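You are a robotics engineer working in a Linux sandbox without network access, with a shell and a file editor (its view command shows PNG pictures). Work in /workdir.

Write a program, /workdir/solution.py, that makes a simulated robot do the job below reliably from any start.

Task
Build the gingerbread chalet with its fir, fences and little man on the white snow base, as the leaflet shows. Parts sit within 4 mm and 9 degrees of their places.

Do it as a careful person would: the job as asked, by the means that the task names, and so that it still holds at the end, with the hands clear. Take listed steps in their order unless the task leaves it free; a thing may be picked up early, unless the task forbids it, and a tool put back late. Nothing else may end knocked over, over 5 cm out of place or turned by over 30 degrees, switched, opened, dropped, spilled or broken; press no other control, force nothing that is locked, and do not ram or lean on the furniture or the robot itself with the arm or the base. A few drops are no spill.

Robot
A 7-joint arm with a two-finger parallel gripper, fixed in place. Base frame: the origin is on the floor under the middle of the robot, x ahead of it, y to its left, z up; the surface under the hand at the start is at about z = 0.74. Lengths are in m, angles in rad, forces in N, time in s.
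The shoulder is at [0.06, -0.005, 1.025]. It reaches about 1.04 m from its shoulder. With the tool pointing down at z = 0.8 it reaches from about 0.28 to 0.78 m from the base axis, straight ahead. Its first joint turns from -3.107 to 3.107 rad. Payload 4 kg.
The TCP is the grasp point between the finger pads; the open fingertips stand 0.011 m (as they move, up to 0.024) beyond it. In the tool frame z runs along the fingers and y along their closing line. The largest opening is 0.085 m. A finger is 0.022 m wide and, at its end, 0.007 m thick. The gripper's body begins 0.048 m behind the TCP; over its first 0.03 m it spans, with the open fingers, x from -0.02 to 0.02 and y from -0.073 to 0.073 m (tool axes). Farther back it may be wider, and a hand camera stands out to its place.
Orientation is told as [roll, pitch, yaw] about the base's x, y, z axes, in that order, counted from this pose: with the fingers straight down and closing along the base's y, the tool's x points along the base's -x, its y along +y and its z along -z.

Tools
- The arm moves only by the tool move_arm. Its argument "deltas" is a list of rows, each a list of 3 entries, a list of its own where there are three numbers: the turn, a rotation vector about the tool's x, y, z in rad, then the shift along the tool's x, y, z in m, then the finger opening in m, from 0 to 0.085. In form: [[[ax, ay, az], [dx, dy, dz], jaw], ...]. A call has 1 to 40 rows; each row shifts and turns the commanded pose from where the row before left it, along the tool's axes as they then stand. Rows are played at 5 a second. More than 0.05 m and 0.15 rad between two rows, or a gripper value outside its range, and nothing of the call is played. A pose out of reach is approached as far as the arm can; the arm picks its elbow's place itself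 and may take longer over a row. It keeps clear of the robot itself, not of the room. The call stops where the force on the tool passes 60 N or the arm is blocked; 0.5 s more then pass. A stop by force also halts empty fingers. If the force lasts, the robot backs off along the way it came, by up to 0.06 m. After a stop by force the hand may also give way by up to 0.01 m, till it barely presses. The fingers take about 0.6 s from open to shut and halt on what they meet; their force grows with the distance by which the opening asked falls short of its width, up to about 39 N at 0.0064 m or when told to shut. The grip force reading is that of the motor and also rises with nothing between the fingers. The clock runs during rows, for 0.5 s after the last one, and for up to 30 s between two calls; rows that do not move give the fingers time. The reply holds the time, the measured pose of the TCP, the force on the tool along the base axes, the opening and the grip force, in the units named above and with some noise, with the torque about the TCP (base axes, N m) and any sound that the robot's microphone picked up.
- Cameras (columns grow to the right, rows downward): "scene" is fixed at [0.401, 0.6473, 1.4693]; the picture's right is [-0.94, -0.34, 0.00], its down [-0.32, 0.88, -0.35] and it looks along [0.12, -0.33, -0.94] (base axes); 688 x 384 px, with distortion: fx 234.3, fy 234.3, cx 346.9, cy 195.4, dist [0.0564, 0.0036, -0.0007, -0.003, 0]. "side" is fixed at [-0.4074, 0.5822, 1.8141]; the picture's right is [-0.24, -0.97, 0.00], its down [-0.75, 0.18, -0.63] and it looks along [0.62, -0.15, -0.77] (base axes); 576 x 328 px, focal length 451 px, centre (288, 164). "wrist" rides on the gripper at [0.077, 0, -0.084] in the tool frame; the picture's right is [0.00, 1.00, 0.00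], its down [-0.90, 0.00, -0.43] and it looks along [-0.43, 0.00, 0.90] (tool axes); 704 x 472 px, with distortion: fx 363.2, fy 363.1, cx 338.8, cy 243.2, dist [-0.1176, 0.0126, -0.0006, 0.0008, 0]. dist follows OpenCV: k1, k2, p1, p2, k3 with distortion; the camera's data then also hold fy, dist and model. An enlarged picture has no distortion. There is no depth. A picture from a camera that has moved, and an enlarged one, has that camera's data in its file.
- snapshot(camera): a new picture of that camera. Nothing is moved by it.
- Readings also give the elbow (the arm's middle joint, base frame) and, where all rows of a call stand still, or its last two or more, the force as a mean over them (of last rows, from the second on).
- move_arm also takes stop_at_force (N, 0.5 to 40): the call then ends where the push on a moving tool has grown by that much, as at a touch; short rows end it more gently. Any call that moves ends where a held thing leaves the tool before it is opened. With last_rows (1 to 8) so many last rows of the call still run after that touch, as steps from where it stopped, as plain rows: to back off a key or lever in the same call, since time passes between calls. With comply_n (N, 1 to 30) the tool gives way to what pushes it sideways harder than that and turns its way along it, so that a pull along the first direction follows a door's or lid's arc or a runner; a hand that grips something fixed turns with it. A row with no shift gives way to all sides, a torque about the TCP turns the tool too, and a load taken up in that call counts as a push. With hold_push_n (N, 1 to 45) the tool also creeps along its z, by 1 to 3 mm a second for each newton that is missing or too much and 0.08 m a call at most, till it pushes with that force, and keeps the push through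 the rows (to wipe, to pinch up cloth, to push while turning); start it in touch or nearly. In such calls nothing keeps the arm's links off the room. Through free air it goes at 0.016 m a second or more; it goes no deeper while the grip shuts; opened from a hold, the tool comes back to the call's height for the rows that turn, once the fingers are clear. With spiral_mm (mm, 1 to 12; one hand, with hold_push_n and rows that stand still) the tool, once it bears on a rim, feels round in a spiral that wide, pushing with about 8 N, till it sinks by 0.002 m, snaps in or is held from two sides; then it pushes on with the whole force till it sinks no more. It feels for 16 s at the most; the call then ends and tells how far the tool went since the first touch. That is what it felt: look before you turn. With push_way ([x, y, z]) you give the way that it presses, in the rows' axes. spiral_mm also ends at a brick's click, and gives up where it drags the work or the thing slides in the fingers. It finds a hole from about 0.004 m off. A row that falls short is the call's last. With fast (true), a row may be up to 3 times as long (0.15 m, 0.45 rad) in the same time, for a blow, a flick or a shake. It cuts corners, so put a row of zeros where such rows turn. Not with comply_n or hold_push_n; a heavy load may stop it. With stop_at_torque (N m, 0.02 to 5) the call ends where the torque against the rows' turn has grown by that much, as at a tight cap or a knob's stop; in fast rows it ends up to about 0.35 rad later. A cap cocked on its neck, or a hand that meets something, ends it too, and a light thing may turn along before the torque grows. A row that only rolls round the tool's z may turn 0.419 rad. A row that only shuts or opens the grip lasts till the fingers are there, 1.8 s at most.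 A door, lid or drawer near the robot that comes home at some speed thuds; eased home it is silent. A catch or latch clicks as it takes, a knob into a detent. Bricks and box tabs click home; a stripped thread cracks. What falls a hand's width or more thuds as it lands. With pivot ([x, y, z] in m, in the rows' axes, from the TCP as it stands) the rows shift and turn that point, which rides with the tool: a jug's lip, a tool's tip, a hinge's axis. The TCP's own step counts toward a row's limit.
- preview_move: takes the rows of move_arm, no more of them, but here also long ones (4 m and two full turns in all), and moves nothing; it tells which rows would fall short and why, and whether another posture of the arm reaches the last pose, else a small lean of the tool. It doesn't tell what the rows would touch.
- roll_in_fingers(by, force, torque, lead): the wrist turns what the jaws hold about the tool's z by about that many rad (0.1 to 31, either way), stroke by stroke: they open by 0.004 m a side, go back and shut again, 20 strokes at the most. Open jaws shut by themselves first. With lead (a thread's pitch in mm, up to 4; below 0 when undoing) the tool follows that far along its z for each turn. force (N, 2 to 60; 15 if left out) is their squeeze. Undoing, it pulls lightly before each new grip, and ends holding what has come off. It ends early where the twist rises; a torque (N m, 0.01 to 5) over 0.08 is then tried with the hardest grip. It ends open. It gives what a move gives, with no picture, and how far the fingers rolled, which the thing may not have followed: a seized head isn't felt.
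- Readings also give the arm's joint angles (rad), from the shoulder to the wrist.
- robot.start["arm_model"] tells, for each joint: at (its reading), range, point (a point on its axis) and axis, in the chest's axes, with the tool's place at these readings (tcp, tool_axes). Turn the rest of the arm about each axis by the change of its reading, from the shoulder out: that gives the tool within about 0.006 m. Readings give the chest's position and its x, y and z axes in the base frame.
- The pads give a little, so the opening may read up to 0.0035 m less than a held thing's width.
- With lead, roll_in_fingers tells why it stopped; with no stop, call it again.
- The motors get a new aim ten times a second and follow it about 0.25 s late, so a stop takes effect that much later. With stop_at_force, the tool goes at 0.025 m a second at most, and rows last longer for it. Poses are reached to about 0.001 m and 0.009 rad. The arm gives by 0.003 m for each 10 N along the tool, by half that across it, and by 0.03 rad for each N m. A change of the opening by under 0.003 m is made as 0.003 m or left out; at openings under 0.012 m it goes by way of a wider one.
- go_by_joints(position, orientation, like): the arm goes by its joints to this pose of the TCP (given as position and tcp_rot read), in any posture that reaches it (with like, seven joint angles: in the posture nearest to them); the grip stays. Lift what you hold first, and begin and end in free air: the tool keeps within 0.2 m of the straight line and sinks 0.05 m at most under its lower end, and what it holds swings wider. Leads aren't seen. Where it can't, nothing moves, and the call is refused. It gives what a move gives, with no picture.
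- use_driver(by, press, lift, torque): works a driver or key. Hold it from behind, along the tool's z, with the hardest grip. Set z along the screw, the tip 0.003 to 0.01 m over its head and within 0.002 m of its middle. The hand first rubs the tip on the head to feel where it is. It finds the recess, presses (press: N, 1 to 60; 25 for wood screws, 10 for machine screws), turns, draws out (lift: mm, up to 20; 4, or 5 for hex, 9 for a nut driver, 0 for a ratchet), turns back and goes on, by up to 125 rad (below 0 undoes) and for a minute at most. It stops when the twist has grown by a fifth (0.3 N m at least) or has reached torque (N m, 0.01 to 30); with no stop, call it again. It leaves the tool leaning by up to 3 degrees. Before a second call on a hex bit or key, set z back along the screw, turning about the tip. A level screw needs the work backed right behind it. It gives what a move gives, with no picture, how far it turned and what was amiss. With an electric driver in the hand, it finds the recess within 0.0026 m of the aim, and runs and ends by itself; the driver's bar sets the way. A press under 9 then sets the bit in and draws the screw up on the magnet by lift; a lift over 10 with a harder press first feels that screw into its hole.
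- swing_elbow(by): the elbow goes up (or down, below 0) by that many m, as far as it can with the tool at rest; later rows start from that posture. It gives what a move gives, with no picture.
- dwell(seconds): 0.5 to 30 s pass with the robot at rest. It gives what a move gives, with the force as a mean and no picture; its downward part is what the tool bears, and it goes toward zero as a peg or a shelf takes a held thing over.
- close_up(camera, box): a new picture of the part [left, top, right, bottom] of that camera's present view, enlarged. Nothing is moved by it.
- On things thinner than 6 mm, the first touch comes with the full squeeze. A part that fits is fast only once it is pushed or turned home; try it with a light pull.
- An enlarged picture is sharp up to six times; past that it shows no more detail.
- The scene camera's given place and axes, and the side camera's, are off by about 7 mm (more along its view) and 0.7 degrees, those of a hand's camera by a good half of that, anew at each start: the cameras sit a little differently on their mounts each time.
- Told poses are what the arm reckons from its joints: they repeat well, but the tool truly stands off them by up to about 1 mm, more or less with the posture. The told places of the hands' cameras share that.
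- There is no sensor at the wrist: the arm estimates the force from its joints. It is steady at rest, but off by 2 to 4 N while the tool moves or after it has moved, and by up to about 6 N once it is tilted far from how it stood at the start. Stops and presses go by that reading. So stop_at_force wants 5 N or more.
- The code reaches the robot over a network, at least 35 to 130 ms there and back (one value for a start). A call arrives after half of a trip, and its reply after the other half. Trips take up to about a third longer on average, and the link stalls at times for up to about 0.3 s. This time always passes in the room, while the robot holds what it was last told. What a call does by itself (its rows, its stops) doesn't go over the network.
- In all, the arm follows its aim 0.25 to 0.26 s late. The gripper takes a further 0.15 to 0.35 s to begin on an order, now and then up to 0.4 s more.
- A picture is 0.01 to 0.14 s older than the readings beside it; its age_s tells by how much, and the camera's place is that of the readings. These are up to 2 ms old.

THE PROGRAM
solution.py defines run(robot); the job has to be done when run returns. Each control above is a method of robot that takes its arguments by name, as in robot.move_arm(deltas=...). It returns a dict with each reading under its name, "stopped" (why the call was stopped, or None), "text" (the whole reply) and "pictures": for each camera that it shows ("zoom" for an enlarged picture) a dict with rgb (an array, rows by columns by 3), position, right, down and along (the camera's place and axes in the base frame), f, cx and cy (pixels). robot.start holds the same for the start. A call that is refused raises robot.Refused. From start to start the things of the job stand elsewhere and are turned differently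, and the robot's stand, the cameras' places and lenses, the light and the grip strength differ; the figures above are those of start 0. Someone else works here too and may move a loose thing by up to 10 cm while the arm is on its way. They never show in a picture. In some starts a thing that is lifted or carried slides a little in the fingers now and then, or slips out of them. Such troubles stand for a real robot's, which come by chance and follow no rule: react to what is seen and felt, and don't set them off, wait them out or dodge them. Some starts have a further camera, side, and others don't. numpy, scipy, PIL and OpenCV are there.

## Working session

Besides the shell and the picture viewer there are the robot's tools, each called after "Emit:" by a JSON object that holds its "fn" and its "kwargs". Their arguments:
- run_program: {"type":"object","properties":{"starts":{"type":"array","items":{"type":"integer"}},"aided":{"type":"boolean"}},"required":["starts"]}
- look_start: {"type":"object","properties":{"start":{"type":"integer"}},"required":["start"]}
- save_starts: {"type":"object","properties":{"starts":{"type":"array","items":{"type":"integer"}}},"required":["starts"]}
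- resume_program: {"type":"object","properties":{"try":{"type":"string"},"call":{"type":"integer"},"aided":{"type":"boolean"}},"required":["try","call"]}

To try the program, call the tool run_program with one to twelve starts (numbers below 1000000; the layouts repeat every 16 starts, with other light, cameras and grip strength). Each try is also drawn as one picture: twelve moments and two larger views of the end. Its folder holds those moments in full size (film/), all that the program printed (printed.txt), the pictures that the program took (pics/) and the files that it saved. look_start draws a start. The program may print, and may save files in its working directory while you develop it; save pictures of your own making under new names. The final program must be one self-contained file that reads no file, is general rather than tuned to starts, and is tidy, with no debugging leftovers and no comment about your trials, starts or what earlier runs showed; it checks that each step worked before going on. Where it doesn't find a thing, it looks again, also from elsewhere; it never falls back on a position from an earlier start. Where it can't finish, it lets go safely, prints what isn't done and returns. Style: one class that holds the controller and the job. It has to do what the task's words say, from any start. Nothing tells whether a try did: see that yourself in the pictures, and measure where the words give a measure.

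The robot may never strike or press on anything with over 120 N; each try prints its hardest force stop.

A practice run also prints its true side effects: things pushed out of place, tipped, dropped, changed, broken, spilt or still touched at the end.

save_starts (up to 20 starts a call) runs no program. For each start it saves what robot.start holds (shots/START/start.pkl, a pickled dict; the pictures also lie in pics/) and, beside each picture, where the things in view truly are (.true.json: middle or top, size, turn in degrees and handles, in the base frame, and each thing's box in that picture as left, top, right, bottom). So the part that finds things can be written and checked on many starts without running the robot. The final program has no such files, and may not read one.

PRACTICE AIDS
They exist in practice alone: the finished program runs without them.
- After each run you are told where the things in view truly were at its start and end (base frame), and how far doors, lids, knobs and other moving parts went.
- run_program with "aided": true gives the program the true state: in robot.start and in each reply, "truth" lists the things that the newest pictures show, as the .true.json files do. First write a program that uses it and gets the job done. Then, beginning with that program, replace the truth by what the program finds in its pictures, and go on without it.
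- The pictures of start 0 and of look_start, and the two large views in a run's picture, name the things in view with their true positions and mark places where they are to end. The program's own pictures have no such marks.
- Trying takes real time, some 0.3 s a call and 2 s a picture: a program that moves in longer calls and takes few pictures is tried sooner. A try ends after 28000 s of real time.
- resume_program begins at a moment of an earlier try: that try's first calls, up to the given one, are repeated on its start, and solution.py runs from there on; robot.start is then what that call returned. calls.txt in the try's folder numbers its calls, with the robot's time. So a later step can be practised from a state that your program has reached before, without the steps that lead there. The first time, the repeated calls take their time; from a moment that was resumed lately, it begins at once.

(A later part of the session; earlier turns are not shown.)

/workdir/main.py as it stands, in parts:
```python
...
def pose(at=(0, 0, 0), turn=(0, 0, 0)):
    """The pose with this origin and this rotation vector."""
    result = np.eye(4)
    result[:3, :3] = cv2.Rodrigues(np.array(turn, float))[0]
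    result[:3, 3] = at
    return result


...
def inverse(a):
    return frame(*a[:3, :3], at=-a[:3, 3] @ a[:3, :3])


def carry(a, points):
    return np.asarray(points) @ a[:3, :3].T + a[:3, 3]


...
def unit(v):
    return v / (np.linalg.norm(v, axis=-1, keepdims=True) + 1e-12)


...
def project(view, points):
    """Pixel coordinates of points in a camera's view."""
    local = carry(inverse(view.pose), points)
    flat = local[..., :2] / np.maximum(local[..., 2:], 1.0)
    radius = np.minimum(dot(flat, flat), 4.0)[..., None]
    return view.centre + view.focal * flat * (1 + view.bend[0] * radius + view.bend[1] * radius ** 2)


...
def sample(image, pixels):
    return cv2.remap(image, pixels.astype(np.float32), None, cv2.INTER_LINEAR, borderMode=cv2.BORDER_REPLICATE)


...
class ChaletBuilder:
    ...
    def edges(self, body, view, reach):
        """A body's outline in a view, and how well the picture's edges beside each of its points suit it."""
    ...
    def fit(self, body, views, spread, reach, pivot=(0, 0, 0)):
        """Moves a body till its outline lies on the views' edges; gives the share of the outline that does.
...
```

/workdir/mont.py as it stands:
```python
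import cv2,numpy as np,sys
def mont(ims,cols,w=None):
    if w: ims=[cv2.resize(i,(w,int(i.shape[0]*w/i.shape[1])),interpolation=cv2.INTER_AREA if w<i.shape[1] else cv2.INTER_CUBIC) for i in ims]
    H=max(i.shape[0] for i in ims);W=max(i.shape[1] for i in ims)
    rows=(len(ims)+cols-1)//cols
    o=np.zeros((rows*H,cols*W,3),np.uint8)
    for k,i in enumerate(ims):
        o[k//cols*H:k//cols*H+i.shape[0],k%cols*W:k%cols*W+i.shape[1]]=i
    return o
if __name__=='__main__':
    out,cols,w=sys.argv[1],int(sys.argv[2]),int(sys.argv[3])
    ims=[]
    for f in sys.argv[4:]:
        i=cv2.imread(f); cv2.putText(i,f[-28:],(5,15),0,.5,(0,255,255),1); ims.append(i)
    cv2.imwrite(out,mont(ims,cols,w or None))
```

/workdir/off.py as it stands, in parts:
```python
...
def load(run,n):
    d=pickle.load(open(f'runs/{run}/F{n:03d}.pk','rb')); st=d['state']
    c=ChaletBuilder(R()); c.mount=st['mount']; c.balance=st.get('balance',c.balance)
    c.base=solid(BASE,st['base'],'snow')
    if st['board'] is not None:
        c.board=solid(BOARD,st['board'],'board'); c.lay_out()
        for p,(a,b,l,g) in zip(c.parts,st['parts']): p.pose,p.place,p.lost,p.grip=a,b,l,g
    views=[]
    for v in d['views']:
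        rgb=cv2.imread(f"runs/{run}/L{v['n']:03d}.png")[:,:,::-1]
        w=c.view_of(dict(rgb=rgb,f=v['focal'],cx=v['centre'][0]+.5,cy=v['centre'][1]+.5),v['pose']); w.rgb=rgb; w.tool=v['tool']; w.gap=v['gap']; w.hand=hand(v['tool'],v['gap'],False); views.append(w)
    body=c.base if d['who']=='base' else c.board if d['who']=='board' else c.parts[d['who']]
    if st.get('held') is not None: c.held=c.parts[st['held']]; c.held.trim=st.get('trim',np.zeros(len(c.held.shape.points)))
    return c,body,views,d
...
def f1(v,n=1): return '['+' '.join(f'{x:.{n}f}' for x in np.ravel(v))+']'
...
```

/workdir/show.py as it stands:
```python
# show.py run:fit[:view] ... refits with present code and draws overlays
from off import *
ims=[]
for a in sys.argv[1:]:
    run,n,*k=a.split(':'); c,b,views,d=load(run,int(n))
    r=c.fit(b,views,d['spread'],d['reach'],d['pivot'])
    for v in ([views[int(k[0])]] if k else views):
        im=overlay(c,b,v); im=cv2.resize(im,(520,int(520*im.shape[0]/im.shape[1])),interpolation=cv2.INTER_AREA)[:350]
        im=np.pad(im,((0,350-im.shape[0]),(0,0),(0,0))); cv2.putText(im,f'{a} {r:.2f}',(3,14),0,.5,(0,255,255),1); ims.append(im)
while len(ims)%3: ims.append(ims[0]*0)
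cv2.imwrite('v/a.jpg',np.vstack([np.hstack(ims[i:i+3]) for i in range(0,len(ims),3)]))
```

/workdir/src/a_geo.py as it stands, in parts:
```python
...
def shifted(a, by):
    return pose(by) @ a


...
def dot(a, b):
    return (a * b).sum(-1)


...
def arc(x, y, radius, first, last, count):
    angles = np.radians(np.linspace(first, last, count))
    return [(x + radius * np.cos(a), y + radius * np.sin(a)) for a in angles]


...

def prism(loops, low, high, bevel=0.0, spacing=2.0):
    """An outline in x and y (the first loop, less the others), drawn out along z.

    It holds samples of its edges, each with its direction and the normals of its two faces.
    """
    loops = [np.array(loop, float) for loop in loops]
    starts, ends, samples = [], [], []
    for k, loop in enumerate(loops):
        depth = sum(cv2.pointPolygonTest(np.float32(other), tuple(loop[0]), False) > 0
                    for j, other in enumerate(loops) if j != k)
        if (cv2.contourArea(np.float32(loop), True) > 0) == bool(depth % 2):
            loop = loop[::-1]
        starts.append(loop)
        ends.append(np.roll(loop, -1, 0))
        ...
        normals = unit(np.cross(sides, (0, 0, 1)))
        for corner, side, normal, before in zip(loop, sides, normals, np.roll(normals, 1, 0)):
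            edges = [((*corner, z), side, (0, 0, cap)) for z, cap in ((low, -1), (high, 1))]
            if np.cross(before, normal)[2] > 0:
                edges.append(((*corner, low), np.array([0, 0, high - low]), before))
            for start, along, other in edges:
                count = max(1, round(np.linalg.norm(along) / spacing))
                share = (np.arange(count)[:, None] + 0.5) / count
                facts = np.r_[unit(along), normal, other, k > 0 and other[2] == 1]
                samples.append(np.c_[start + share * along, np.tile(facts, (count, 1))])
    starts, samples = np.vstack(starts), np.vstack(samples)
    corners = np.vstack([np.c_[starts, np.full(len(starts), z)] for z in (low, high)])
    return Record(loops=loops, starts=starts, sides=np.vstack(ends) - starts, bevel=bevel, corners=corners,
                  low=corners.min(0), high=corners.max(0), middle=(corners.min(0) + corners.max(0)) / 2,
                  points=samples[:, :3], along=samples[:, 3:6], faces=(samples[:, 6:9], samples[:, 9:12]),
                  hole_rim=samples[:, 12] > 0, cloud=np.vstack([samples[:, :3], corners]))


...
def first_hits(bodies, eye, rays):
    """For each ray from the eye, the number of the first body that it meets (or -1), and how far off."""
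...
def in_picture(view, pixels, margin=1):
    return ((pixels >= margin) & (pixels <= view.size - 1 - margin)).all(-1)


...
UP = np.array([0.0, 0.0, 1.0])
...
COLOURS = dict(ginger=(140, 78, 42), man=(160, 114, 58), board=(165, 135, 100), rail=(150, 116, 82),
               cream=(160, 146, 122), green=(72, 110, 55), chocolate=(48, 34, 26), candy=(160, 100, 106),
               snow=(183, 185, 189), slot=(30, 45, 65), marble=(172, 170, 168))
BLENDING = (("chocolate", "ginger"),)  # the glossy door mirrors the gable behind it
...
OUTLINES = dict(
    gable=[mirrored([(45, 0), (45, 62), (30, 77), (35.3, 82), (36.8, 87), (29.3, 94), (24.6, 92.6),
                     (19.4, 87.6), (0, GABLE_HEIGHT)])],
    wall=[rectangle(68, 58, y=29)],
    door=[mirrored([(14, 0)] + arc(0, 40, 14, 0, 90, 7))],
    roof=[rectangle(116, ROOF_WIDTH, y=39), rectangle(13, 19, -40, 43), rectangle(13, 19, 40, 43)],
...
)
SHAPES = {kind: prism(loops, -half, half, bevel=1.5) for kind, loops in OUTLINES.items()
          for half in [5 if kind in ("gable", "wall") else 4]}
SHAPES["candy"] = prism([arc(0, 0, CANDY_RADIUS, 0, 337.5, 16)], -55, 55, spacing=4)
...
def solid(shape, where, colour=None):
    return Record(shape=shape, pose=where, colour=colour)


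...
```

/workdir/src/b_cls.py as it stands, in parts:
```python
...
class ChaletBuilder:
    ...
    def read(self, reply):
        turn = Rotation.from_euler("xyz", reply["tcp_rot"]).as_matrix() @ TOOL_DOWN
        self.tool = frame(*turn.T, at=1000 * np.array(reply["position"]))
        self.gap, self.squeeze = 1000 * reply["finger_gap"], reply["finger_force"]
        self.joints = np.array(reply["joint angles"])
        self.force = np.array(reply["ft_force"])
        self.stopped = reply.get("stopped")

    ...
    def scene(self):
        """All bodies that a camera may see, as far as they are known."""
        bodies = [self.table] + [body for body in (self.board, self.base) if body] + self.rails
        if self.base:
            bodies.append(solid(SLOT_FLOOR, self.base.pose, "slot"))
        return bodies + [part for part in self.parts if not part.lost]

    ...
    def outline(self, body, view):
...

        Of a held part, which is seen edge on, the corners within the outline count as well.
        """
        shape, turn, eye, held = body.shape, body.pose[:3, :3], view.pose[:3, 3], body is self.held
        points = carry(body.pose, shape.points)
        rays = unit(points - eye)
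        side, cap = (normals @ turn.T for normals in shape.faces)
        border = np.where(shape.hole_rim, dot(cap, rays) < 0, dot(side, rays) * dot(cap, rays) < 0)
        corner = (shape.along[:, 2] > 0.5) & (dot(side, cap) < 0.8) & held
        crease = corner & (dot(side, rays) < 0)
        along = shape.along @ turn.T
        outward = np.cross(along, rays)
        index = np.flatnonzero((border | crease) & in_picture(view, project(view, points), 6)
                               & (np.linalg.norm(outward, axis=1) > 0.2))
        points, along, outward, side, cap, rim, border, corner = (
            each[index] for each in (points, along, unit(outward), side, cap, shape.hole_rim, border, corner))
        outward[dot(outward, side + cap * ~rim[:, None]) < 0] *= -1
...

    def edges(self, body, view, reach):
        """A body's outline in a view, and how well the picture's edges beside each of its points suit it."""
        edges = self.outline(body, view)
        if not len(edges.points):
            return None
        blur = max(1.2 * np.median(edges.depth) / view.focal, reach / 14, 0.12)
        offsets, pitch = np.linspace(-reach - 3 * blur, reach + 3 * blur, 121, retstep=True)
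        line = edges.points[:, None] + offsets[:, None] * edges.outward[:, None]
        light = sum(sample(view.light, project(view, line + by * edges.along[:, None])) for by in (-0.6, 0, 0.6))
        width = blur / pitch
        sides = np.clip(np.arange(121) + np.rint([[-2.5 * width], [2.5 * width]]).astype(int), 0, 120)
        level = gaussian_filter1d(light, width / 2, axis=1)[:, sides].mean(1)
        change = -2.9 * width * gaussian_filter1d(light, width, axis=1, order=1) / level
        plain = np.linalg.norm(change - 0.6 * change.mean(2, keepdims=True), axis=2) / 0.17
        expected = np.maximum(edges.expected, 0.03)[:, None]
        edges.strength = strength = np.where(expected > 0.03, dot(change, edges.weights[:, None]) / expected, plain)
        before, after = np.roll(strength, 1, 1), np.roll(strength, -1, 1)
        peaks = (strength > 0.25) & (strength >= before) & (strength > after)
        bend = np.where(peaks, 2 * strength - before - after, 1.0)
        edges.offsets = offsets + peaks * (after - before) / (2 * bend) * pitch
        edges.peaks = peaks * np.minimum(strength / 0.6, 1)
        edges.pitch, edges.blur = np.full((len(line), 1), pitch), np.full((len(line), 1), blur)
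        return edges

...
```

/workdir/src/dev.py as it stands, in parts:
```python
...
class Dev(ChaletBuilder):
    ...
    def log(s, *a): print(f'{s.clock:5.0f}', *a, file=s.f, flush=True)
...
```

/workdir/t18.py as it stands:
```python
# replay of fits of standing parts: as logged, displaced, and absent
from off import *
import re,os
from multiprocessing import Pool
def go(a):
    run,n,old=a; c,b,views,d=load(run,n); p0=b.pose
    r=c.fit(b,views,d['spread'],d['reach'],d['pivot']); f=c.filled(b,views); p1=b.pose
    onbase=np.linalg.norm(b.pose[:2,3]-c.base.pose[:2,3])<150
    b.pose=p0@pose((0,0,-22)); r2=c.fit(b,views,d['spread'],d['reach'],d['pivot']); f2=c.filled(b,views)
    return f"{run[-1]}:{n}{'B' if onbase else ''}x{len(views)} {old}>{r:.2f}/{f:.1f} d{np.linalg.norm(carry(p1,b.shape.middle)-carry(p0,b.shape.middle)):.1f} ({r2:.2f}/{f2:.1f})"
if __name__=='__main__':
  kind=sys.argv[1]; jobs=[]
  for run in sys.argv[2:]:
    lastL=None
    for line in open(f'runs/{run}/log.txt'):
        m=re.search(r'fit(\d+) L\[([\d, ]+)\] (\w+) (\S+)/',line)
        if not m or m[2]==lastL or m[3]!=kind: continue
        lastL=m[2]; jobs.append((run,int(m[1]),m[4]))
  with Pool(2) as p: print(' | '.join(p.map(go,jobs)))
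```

```bash
cd /workdir; export OMP_NUM_THREADS=1; cat > t19.py <<'E'
from off import *
import sys
ims=[]
for a in sys.argv[1:]:
    run,n=a.split(':'); c,b,views,d=load(run,int(n)); v=views[0]
    e=c.edges(b,v,5.6); loc=carry(inverse(b.pose),e.points); z=b.shape.along[e.index,2]>.5
    print(a,'spread',f1(d['spread'],3),'pivot',f1(d['pivot']))
    for key in sorted({tuple(np.round(b.shape.points[i,:2])) for i in e.index[z]}):
        m=z&(np.round(b.shape.points[e.index,:2])==key).all(1)
        s=e.strength[m].mean(0); off=np.arange(-60,61)*e.pitch[0,0]
        pk=[i for i in range(1,120) if s[i]>s[i-1] and s[i]>=s[i+1] and s[i]>.15]
        print('  ',[int(k) for k in key],m.sum(),'out',f1(e.outward[m].mean(0)@b.pose[:3,:3],2),'exp',f1(e.expected[m].mean(),2),'trust',f1(e.trust[m].mean(),2),[(round(off[i],1),round(s[i],2)) for i in pk])
    ims.append(cv2.resize(np.ascontiguousarray(v.rgb[:,:,::-1]),None,fx=2,fy=2,interpolation=cv2.INTER_CUBIC)[:940,v.rgb.shape[1]-260:v.rgb.shape[1]+260])
cv2.imwrite('v/a.jpg',np.hstack([np.pad(i,((0,940-len(i)),(0,0),(0,0))) for i in ims]))
E
python3 t19.py 029_start13:151 029_start13:154 029_start13:166 | sed 's/np.float64//g'
```

```text
029_start13:151 spread [0.603 1.500 0.000 0.000 0.000 0.030] pivot [0.0 105.7 0.2]
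   [0, 94] 4 out [-0.76 0.65 -0.00] exp [0.19] trust [0.47] [((0.0), (1.01))]
   [20, 58] 4 out [0.91 -0.42 -0.00] exp [0.00] trust [0.40] [((-0.9), (0.35)), ((0.1), (0.47)), ((4.1), (0.56)), ((5.2), (0.62))]
   [26, 37] 4 out [0.94 -0.34 0.00] exp [0.00] trust [0.40] [((-4.0), (0.19)), ((-1.2), (0.22)), ((0.1), (0.49))]
   [31, 16] 4 out [0.96 -0.28 -0.00] exp [0.44] trust [0.91] [((-0.6), (0.37)), ((2.2), (0.23))]
029_start13:154 spread [0.600 1.500 0.000 0.000 0.000 0.030] pivot [0.0 105.8 0.2]
   [0, 94] 4 out [-0.76 0.65 0.00] exp [0.14] trust [0.45] [((0.7), (2.24))]
   [20, 58] 4 out [0.91 -0.42 -0.00] exp [0.00] trust [0.40] [((0.2), (0.31)), ((1.9), (0.41)), ((6.1), (0.46))]
   [26, 37] 4 out [0.94 -0.34 -0.00] exp [0.00] trust [0.40] [((1.4), (0.19)), ((2.2), (0.29)), ((3.2), (0.46))]
   [31, 16] 4 out [0.96 -0.28 -0.00] exp [0.44] trust [0.91] [((3.7), (0.61))]
029_start13:166 spread [0.601 1.500 0.000 0.000 0.000 0.030] pivot [0.7 101.3 0.3]
   [0, 94] 4 out [-0.67 0.74 0.00] exp [0.14] trust [0.45] [((1.9), (2.28))]
   [20, 58] 4 out [0.86 -0.52 -0.00] exp [0.00] trust [0.40] [((-1.2), (0.49)), ((0.6), (0.45)), ((1.6), (0.52)), ((5.6), (0.59))]
   [26, 37] 4 out [0.91 -0.43 -0.00] exp [0.00] trust [0.40] [((-3.3), (0.35)), ((0.0), (0.68)), ((2.5), (0.58)), ((4.0), (0.22)), ((4.6), (0.21)), ((5.4), (0.18))]
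   [31, 16] 4 out [0.94 -0.35 0.00] exp [0.50] trust [1.00] [((2.2), (0.16)), ((3.9), (0.2))]
```

View /workdir/v/a.jpg

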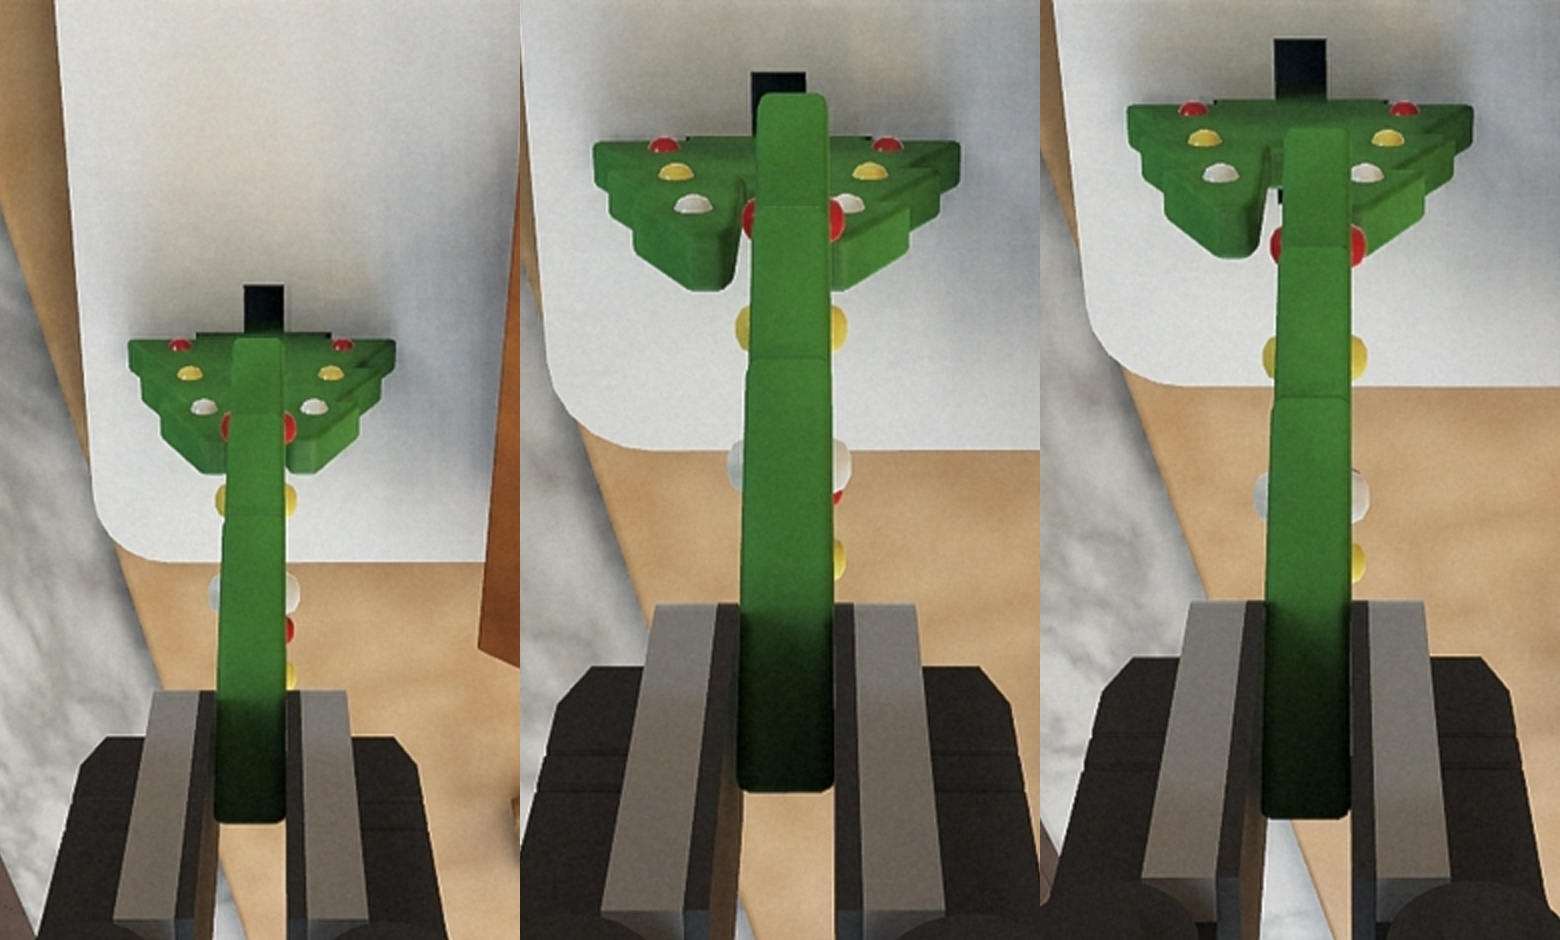

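```bash
cd /workdir; export OMP_NUM_THREADS=1; cat > t20.py <<'E'
# rectified faces of standing parts
from off import *
import re,sys,glob
kind=sys.argv[1]; zoff=float(sys.argv[2]); cand=[]
for run in sys.argv[3:]:
    lastL=None
    for line in open(f'runs/{run}/log.txt'):
        m=re.search(r'fit(\d+) L\[([\d, ]+)\] (\w+) (\S+)/',line)
        if not m or m[2]==lastL or m[3]!=kind: continue
        lastL=m[2]; c,b,views,d=load(run,int(m[1])); v=views[-1]
        ray=unit(carry(inverse(b.pose),v.pose[:3,3])-b.shape.middle)
        if abs(ray[2])>.3: cand.append((abs(ray[2]),run,int(m[1]),np.sign(ray[2])))
ims=[]
for a,run,n,side in sorted(cand)[::-1][:6]:
    c,b,views,d=load(run,n); v=views[-1]; r=c.fit(b,views,(1,.3,1,.02,.02,.01),3,b.shape.middle)
    k=8; W=int(b.shape.high[0]+3); H=int(b.shape.high[1]+3)
    x,y=np.meshgrid(np.arange(-W*k,W*k)/k,H-np.arange(H*k)/k)
    im=sample(np.float32(v.rgb[:,:,::-1]),project(v,carry(b.pose,np.dstack([x,y,np.full(x.shape,side*zoff)])))); im=np.uint8(np.clip(im*1.2,0,255)).copy()
    for g in range(-30,31,10): cv2.line(im,((g+W)*k,0),((g+W)*k,H*k),(255,255,0),1)
    for g in range(0,H,10): cv2.line(im,(0,(H-g)*k),(2*W*k,(H-g)*k),(255,255,0),1); cv2.putText(im,str(g),(0,(H-g)*k-2),0,.4,(0,0,0),1)
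    cv2.putText(im,f'{run[-2:]}:{n} {side:.0f} {a:.2f} {r:.2f}',(3,14),0,.5,(0,0,255),1); ims.append(im)
cv2.imwrite(f'v/{kind}.jpg',np.hstack(ims[:3 if 'fir' in kind else 6]))
E
R=$(ls runs | grep -E '^02[89]' | tr '\n' ' '); python3 t20.py door 4.5 $R & python3 t20.py upper_fir 4.5 $R; wait; python3 t20.py lower_fir 4.5 $R; python3 -c "
import cv2,numpy as np
a=[cv2.imread(f'v/{k}.jpg') for k in ('door','upper_fir')]; w=max(i.shape[1] for i in a)
cv2.imwrite('v/a.jpg',np.vstack([np.pad(i,((0,0),(0,w-i.shape[1]),(0,0))) for i in a]))"
```

```text
(no output)
```

View /workdir/v/a.jpg

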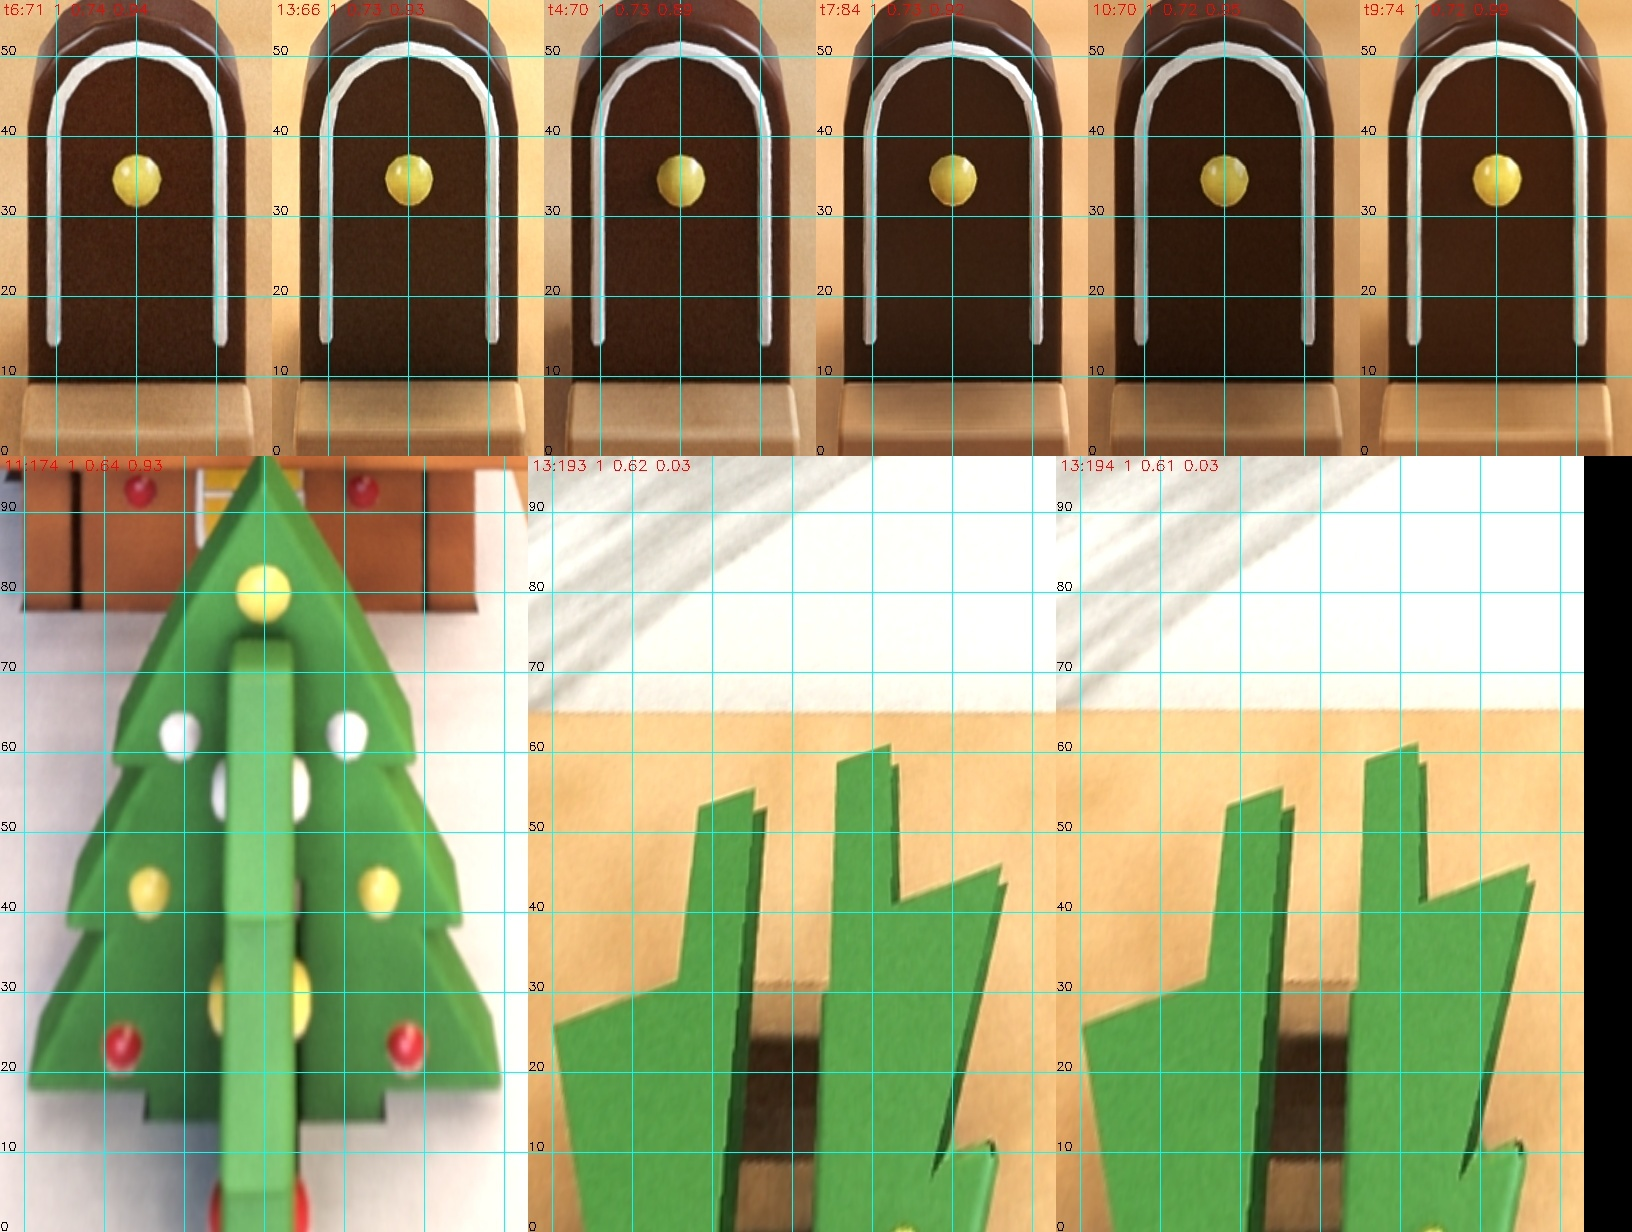

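View /workdir/v/lower_fir.jpg

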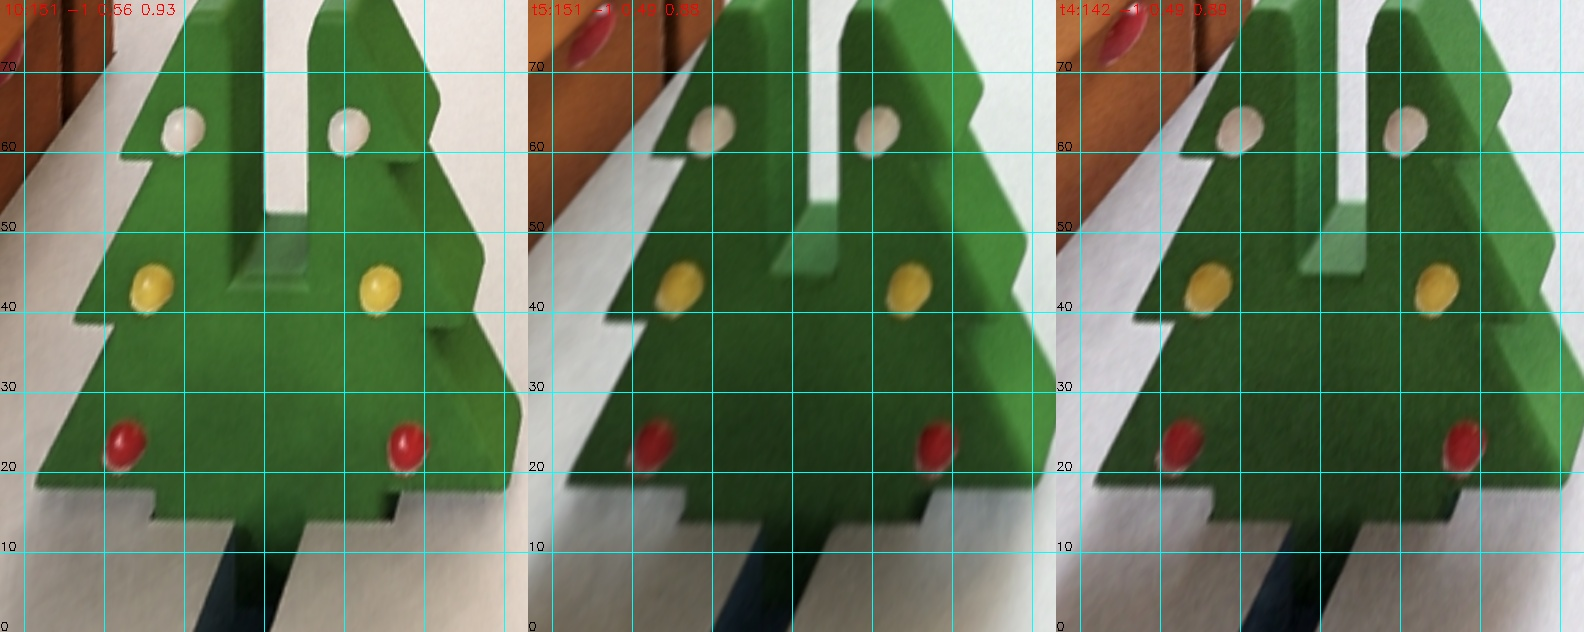

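```bash
cd /workdir; export OMP_NUM_THREADS=1; python3 - <<'E'
p='src/a_geo.py'; s=open(p).read()
s=s.replace('''def prism(loops, low, high, bevel=0.0, spacing=2.0):
    """An outline in x and y (the first loop, less the others), drawn out along z.

    It holds samples of its edges, each with its direction and the normals of its two faces.
    """
''','''def prism(loops, low, high, bevel=0.0, spacing=2.0, marks=()):
    """An outline in x and y (the first loop, less the others), drawn out along z.

    It holds samples of its edges, each with its direction and the normals of its two faces, and samples of the
    round marks on both its faces, each given by a point, a direction, a radius and a colour.
    """
''')
s=s.replace('''                facts = np.r_[unit(along), normal, other, k > 0 and other[2] == 1]
''','''                facts = np.r_[unit(along), normal, other, k > 0 and other[2] == 1, np.zeros(4)]
''')
s=s.replace('''    starts, samples = np.vstack(starts), np.vstack(samples)
''','''    for (point, along, radius, colour), face, way in product(marks, (-1, 1), (-1, 1)):
        samples.append(np.r_[np.multiply(point, (1, 1, face)), np.multiply(along, way), np.zeros(7), radius, colour])
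    starts, samples = np.vstack(starts), np.vstack(samples)
''')
s=s.replace('''                  hole_rim=samples[:, 12] > 0, cloud=np.vstack([samples[:, :3], corners]))''',
'''                  hole_rim=samples[:, 12] > 0, radius=samples[:, 13], tone=samples[:, 14:] + 12,
                  cloud=np.vstack([samples[samples[:, 13] == 0, :3], corners]))''')
s=s.replace('''SHAPES = {kind: prism(loops, -half, half, bevel=1.5) for kind, loops in OUTLINES.items()
''','''RED, YELLOW, WHITE = (165, 35, 40), (185, 160, 70), COLOURS["snow"]
BAUBLES = [((side * x, y, 4.6), UP, 2.3, colour) for side in (-1, 1)
           for x, y, colour in ((17.8, 22, RED), (14.4, 41.5, YELLOW), (10.3, 61, WHITE))]
ICING = ([((side * 10.4, y, 4.3), (0, 1, 0), 0.8, WHITE) for side in (-1, 1) for y in range(16, 40, 4)]
         + [((10.3 * x, 40 + 10.3 * y, 4.3), (-y, x, 0), 0.8, WHITE) for x, y in arc(0, 0, 1, 10, 170, 9)])
KNOB = [((0, 34, 4.2), (x, y, 0), 2.8, YELLOW) for x, y in arc(0, 0, 1, 0, 135, 4)]
MARKS = dict(door=ICING + KNOB, lower_fir=BAUBLES, upper_fir=BAUBLES)
SHAPES = {kind: prism(loops, -half, half, 1.5, marks=MARKS.get(kind, ())) for kind, loops in OUTLINES.items()
''')
open(p,'w').write(s)

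p='src/b_cls.py'; s=open(p).read()
old=s[s.index("        corner = (shape.along[:, 2] > 0.5)"):s.index("    def edges(self")]
new='''        mark = shape.radius > 0
        corner = (shape.along[:, 2] > 0.5) & (dot(side, cap) < 0.8) & ~mark & held
        crease = corner & (dot(side, rays) < 0)
        along = shape.along @ turn.T
        outward = np.cross(along, rays)
        index = np.flatnonzero((border | crease | mark) & in_picture(view, project(view, points), 6)
                               & (np.linalg.norm(outward, axis=1) > 0.2))
        points, along, outward, side, cap, rim, border, corner, mark = (
            each[index] for each in (points, along, unit(outward), side, cap, shape.hole_rim, border, corner, mark))
        outward[dot(outward, side + cap * ~rim[:, None]) < 0] *= -1
        points += outward * shape.radius[index, None]
        depth = np.linalg.norm(points - eye, axis=1)

        others = [other for other in self.scene() if other is not body]
        bodies = [body] + others + view.hand
        probes = unit(np.vstack([points + outward * by for by in (-0.8, 0.05, 1.0)]) - eye)
        which, far = (found.reshape(3, -1) for found in first_hits(bodies, eye, probes))
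        behind = which[2]
        if held:  # it may stand higher in a slot than is thought, and show more
            sunk = [solid(other.shape, shifted(other.pose, -4.5 * UP)) for other in others]
            which, far = (found.reshape(3, -1) for found in first_hits([body] + sunk + view.hand, eye, probes))
        colours = [body.colour if (body.colour, other.colour) in BLENDING else other.colour or body.colour
                   for other in bodies]
        tones = np.array([COLOURS[colour] for colour in colours]) + 12.0
        own = np.where(mark[:, None], shape.tone[index], tones[0])
        contrast = 2 * (own - tones[behind]) / (own + tones[behind])
        weights = contrast - np.where(mark & (behind == 0), 0.5, 0.93)[:, None] * contrast.mean(1, keepdims=True)
        if body.colour == "cream":  # it takes on the colour of its surroundings, so any edge may be its own
            weights *= 0
        elif body.colour == "candy":  # all that its red and white share is that they are no more green than blue
            weights = np.outer(contrast[:, 2] - contrast[:, 1], (0, -1, 1))
        keep = ((which[0] == 0) | mark) & (far[1] > depth - 1) & (corner | contrast.any(1))
        keep &= (far[2] > depth - 1) | (corner | mark) & (which[2] == 0)
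        rounding = np.clip(dot(outward, side + cap) / (1 + dot(side, cap)) - 1, 0, 0.38)
        inset = shape.bevel * rounding * (border & ~rim) - (body.trim[index] if held else 0)
        expected = dot(weights, contrast)[keep]
        return Record(index=index[keep], points=(points - outward * inset[:, None])[keep], along=along[keep],
                      outward=outward[keep], depth=depth[keep], weights=weights[keep], expected=expected,
                      trust=np.clip(expected / 0.4, 0.4, 1))

'''
s=s.replace(old,new)
open(p,'w').write(s)
s=open('off.py').read()
s=s.replace("c.held.trim=st.get('trim',np.zeros(len(c.held.shape.points)))","n=len(c.held.shape.points); c.held.trim=np.r_[st.get('trim',[]),np.zeros(n)][:n]")
open('off.py','w').write(s)
E
python3 mk.py dev; cat t13.py;  python3 t18.py door $(ls runs | grep -E '^02[89]' | tr '\n' ' '); python3 show.py 029_start15:69 029_start15:76 029_start15:78 029_start11:90 029_start13:147 029_start13:154 029_start13:166
```

```text
# sequential replay of watch on logged pictures
from off import *
import re,os
from multiprocessing import Pool
def seqs(run):
    out=[]; lastL=None; true=None
    for line in open(f'runs/{run}/log.txt'):
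        if 'PICK c' in line: out.append([])
        m=re.search(r'in tool \[(.*)\] (\S+) (\S+)',line)
        if m: true=(np.array(m[1].split(),float),m[3])
        m=re.search(r'fit(\d+) L\[(\d+)\] (\w+)\*',line)
        if m and m[2]!=lastL: lastL=m[2]; out[-1].append((int(m[1]),m[3],true)); true=None
    return [(run,s) for s in out if s]
def go(a):
    run,s=a; keep=None; res=[]; t0=None
    for n,kind,true in s:
        c,b,views,d=load(run,n); v=views[0]; c.tool=v.tool; c.look=lambda p=None: v
        if keep is None: first=b.grip; b.support=0.8; b.trim=-0.023*((b.shape.points-b.shape.middle)@b.grip[:3,1])*(b.shape.faces[0]@b.grip[:3,1])*(v.gap>70)
        else: b.grip,b.support,b.trim=keep
        _,mo=c.watch(b); keep=(b.grip,b.support,b.trim)
        cs=b.shape.corners; dy=abs((carry(mo,cs)-cs)@b.pose[2,:3]).max()
        tot=first@inverse(b.grip); est=carry(inverse(b.grip),b.shape.middle)
        e=np.linalg.norm((est-true[0])[[0,2]]) if true else -1
        ang=1000*difference(np.eye(4),tot)[3+np.argmax(abs(first[:3,1]))]
        res.append(f'{n}:{dy:.1f}{"!" if dy>1.5 else ""}/{ang:.0f}/{b.support:.1f}'+(f'/E{e:.1f}' if e>1.7 else '')+(f'/t{true[1]}' if true and true[1] not in('0','1','45','44','46','90') else ''))
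    return f'{run[-1]} {s[0][1]} '+' '.join(res)
if os.environ.get('CR'): main.CREASE=float(os.environ['CR'])
if __name__=='__main__':
    kinds=os.environ.get('K','').split()
    jobs=[x for r in sys.argv[1:] for x in seqs(r) if not kinds or x[1][0][1] in kinds]
    with Pool(2) as p:
        for r in p.imap(go,jobs): print(r)
4:70x1 0.95>0.96/0.8 d2.0 (0.14/0.6) | 4:83Bx1 0.94>0.71/1.0 d1.0 (0.00/1.0) | 5:66x1 0.97>0.92/0.9 d2.0 (0.11/0.6) | 5:79Bx1 0.89>0.83/1.0 d1.4 (0.00/1.0) | 6:71x1 0.95>0.95/0.8 d1.3 (0.16/0.6) | 6:84Bx1 0.65>0.60/0.9 d0.6 (0.00/1.0) | 6:85Bx2 0.49>0.42/0.8 d0.8 (0.00/1.0) | 6:87Bx3 0.49>0.55/0.8 d1.1 (0.00/0.8) | 7:84x1 0.99>0.98/0.9 d1.5 (0.11/0.6) | 7:97Bx1 1.00>0.93/0.9 d0.8 (0.00/1.0) | 8:68x1 0.76>0.55/0.7 d0.5 (0.00/0.0) | 8:80Bx1 0.29>0.46/0.9 d0.3 (0.00/1.0) | 8:81Bx2 0.44>0.57/0.9 d1.1 (0.00/1.0) | 9:74x1 0.97>0.97/0.9 d1.2 (0.10/0.6) | 9:87Bx1 0.94>0.92/1.0 d0.3 (0.00/0.9) | 0:70x1 0.96>0.98/0.9 d1.2 (0.10/0.6) | 0:83Bx1 0.69>0.62/1.0 d0.6 (0.00/1.0) | 1:74x1 0.86>0.91/0.9 d1.5 (0.12/0.6) | 1:87Bx1 0.51>0.57/1.0 d0.1 (0.00/1.0) | 1:88Bx2 0.34>0.60/0.8 d0.4 (0.00/1.0) | 1:90Bx3 0.35>0.52/0.8 d0.4 (0.00/1.0) | 1:92x1 0.01>0.01/0.2 d0.5 (0.00/0.0) | 2:74x1 0.76>0.88/0.9 d3.1 (0.16/0.6) | 2:87Bx1 0.67>0.51/1.0 d1.3 (0.00/1.0) | 3:66x1 0.96>0.93/0.9 d1.4 (0.13/0.6) | 3:79Bx1 0.26>0.36/0.9 d0.9 (0.00/1.0) | 3:80Bx2 0.37>0.51/1.0 d0.8 (0.00/1.0) | 3:82Bx3 0.29>0.52/1.0 d0.5 (0.00/1.0) | 3:84x1 0.01>0.01/0.0 d0.1 (0.01/0.0) | 4:66x1 0.87>0.91/0.8 d2.7 (0.13/0.6) | 4:79Bx1 0.91>0.89/0.9 d0.3 (0.00/1.0) | 5:67x1 0.96>0.98/0.9 d1.4 (0.13/0.6) | 5:80Bx1 0.26>0.18/0.7 d1.1 (0.00/1.0) | 5:81Bx2 0.23>0.21/0.8 d1.8 (0.00/1.0) | 5:83Bx3 0.22>0.17/0.7 d1.6 (0.00/1.0) | 5:85x1 0.18>0.13/0.1 d0.0 (0.00/0.0)
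```

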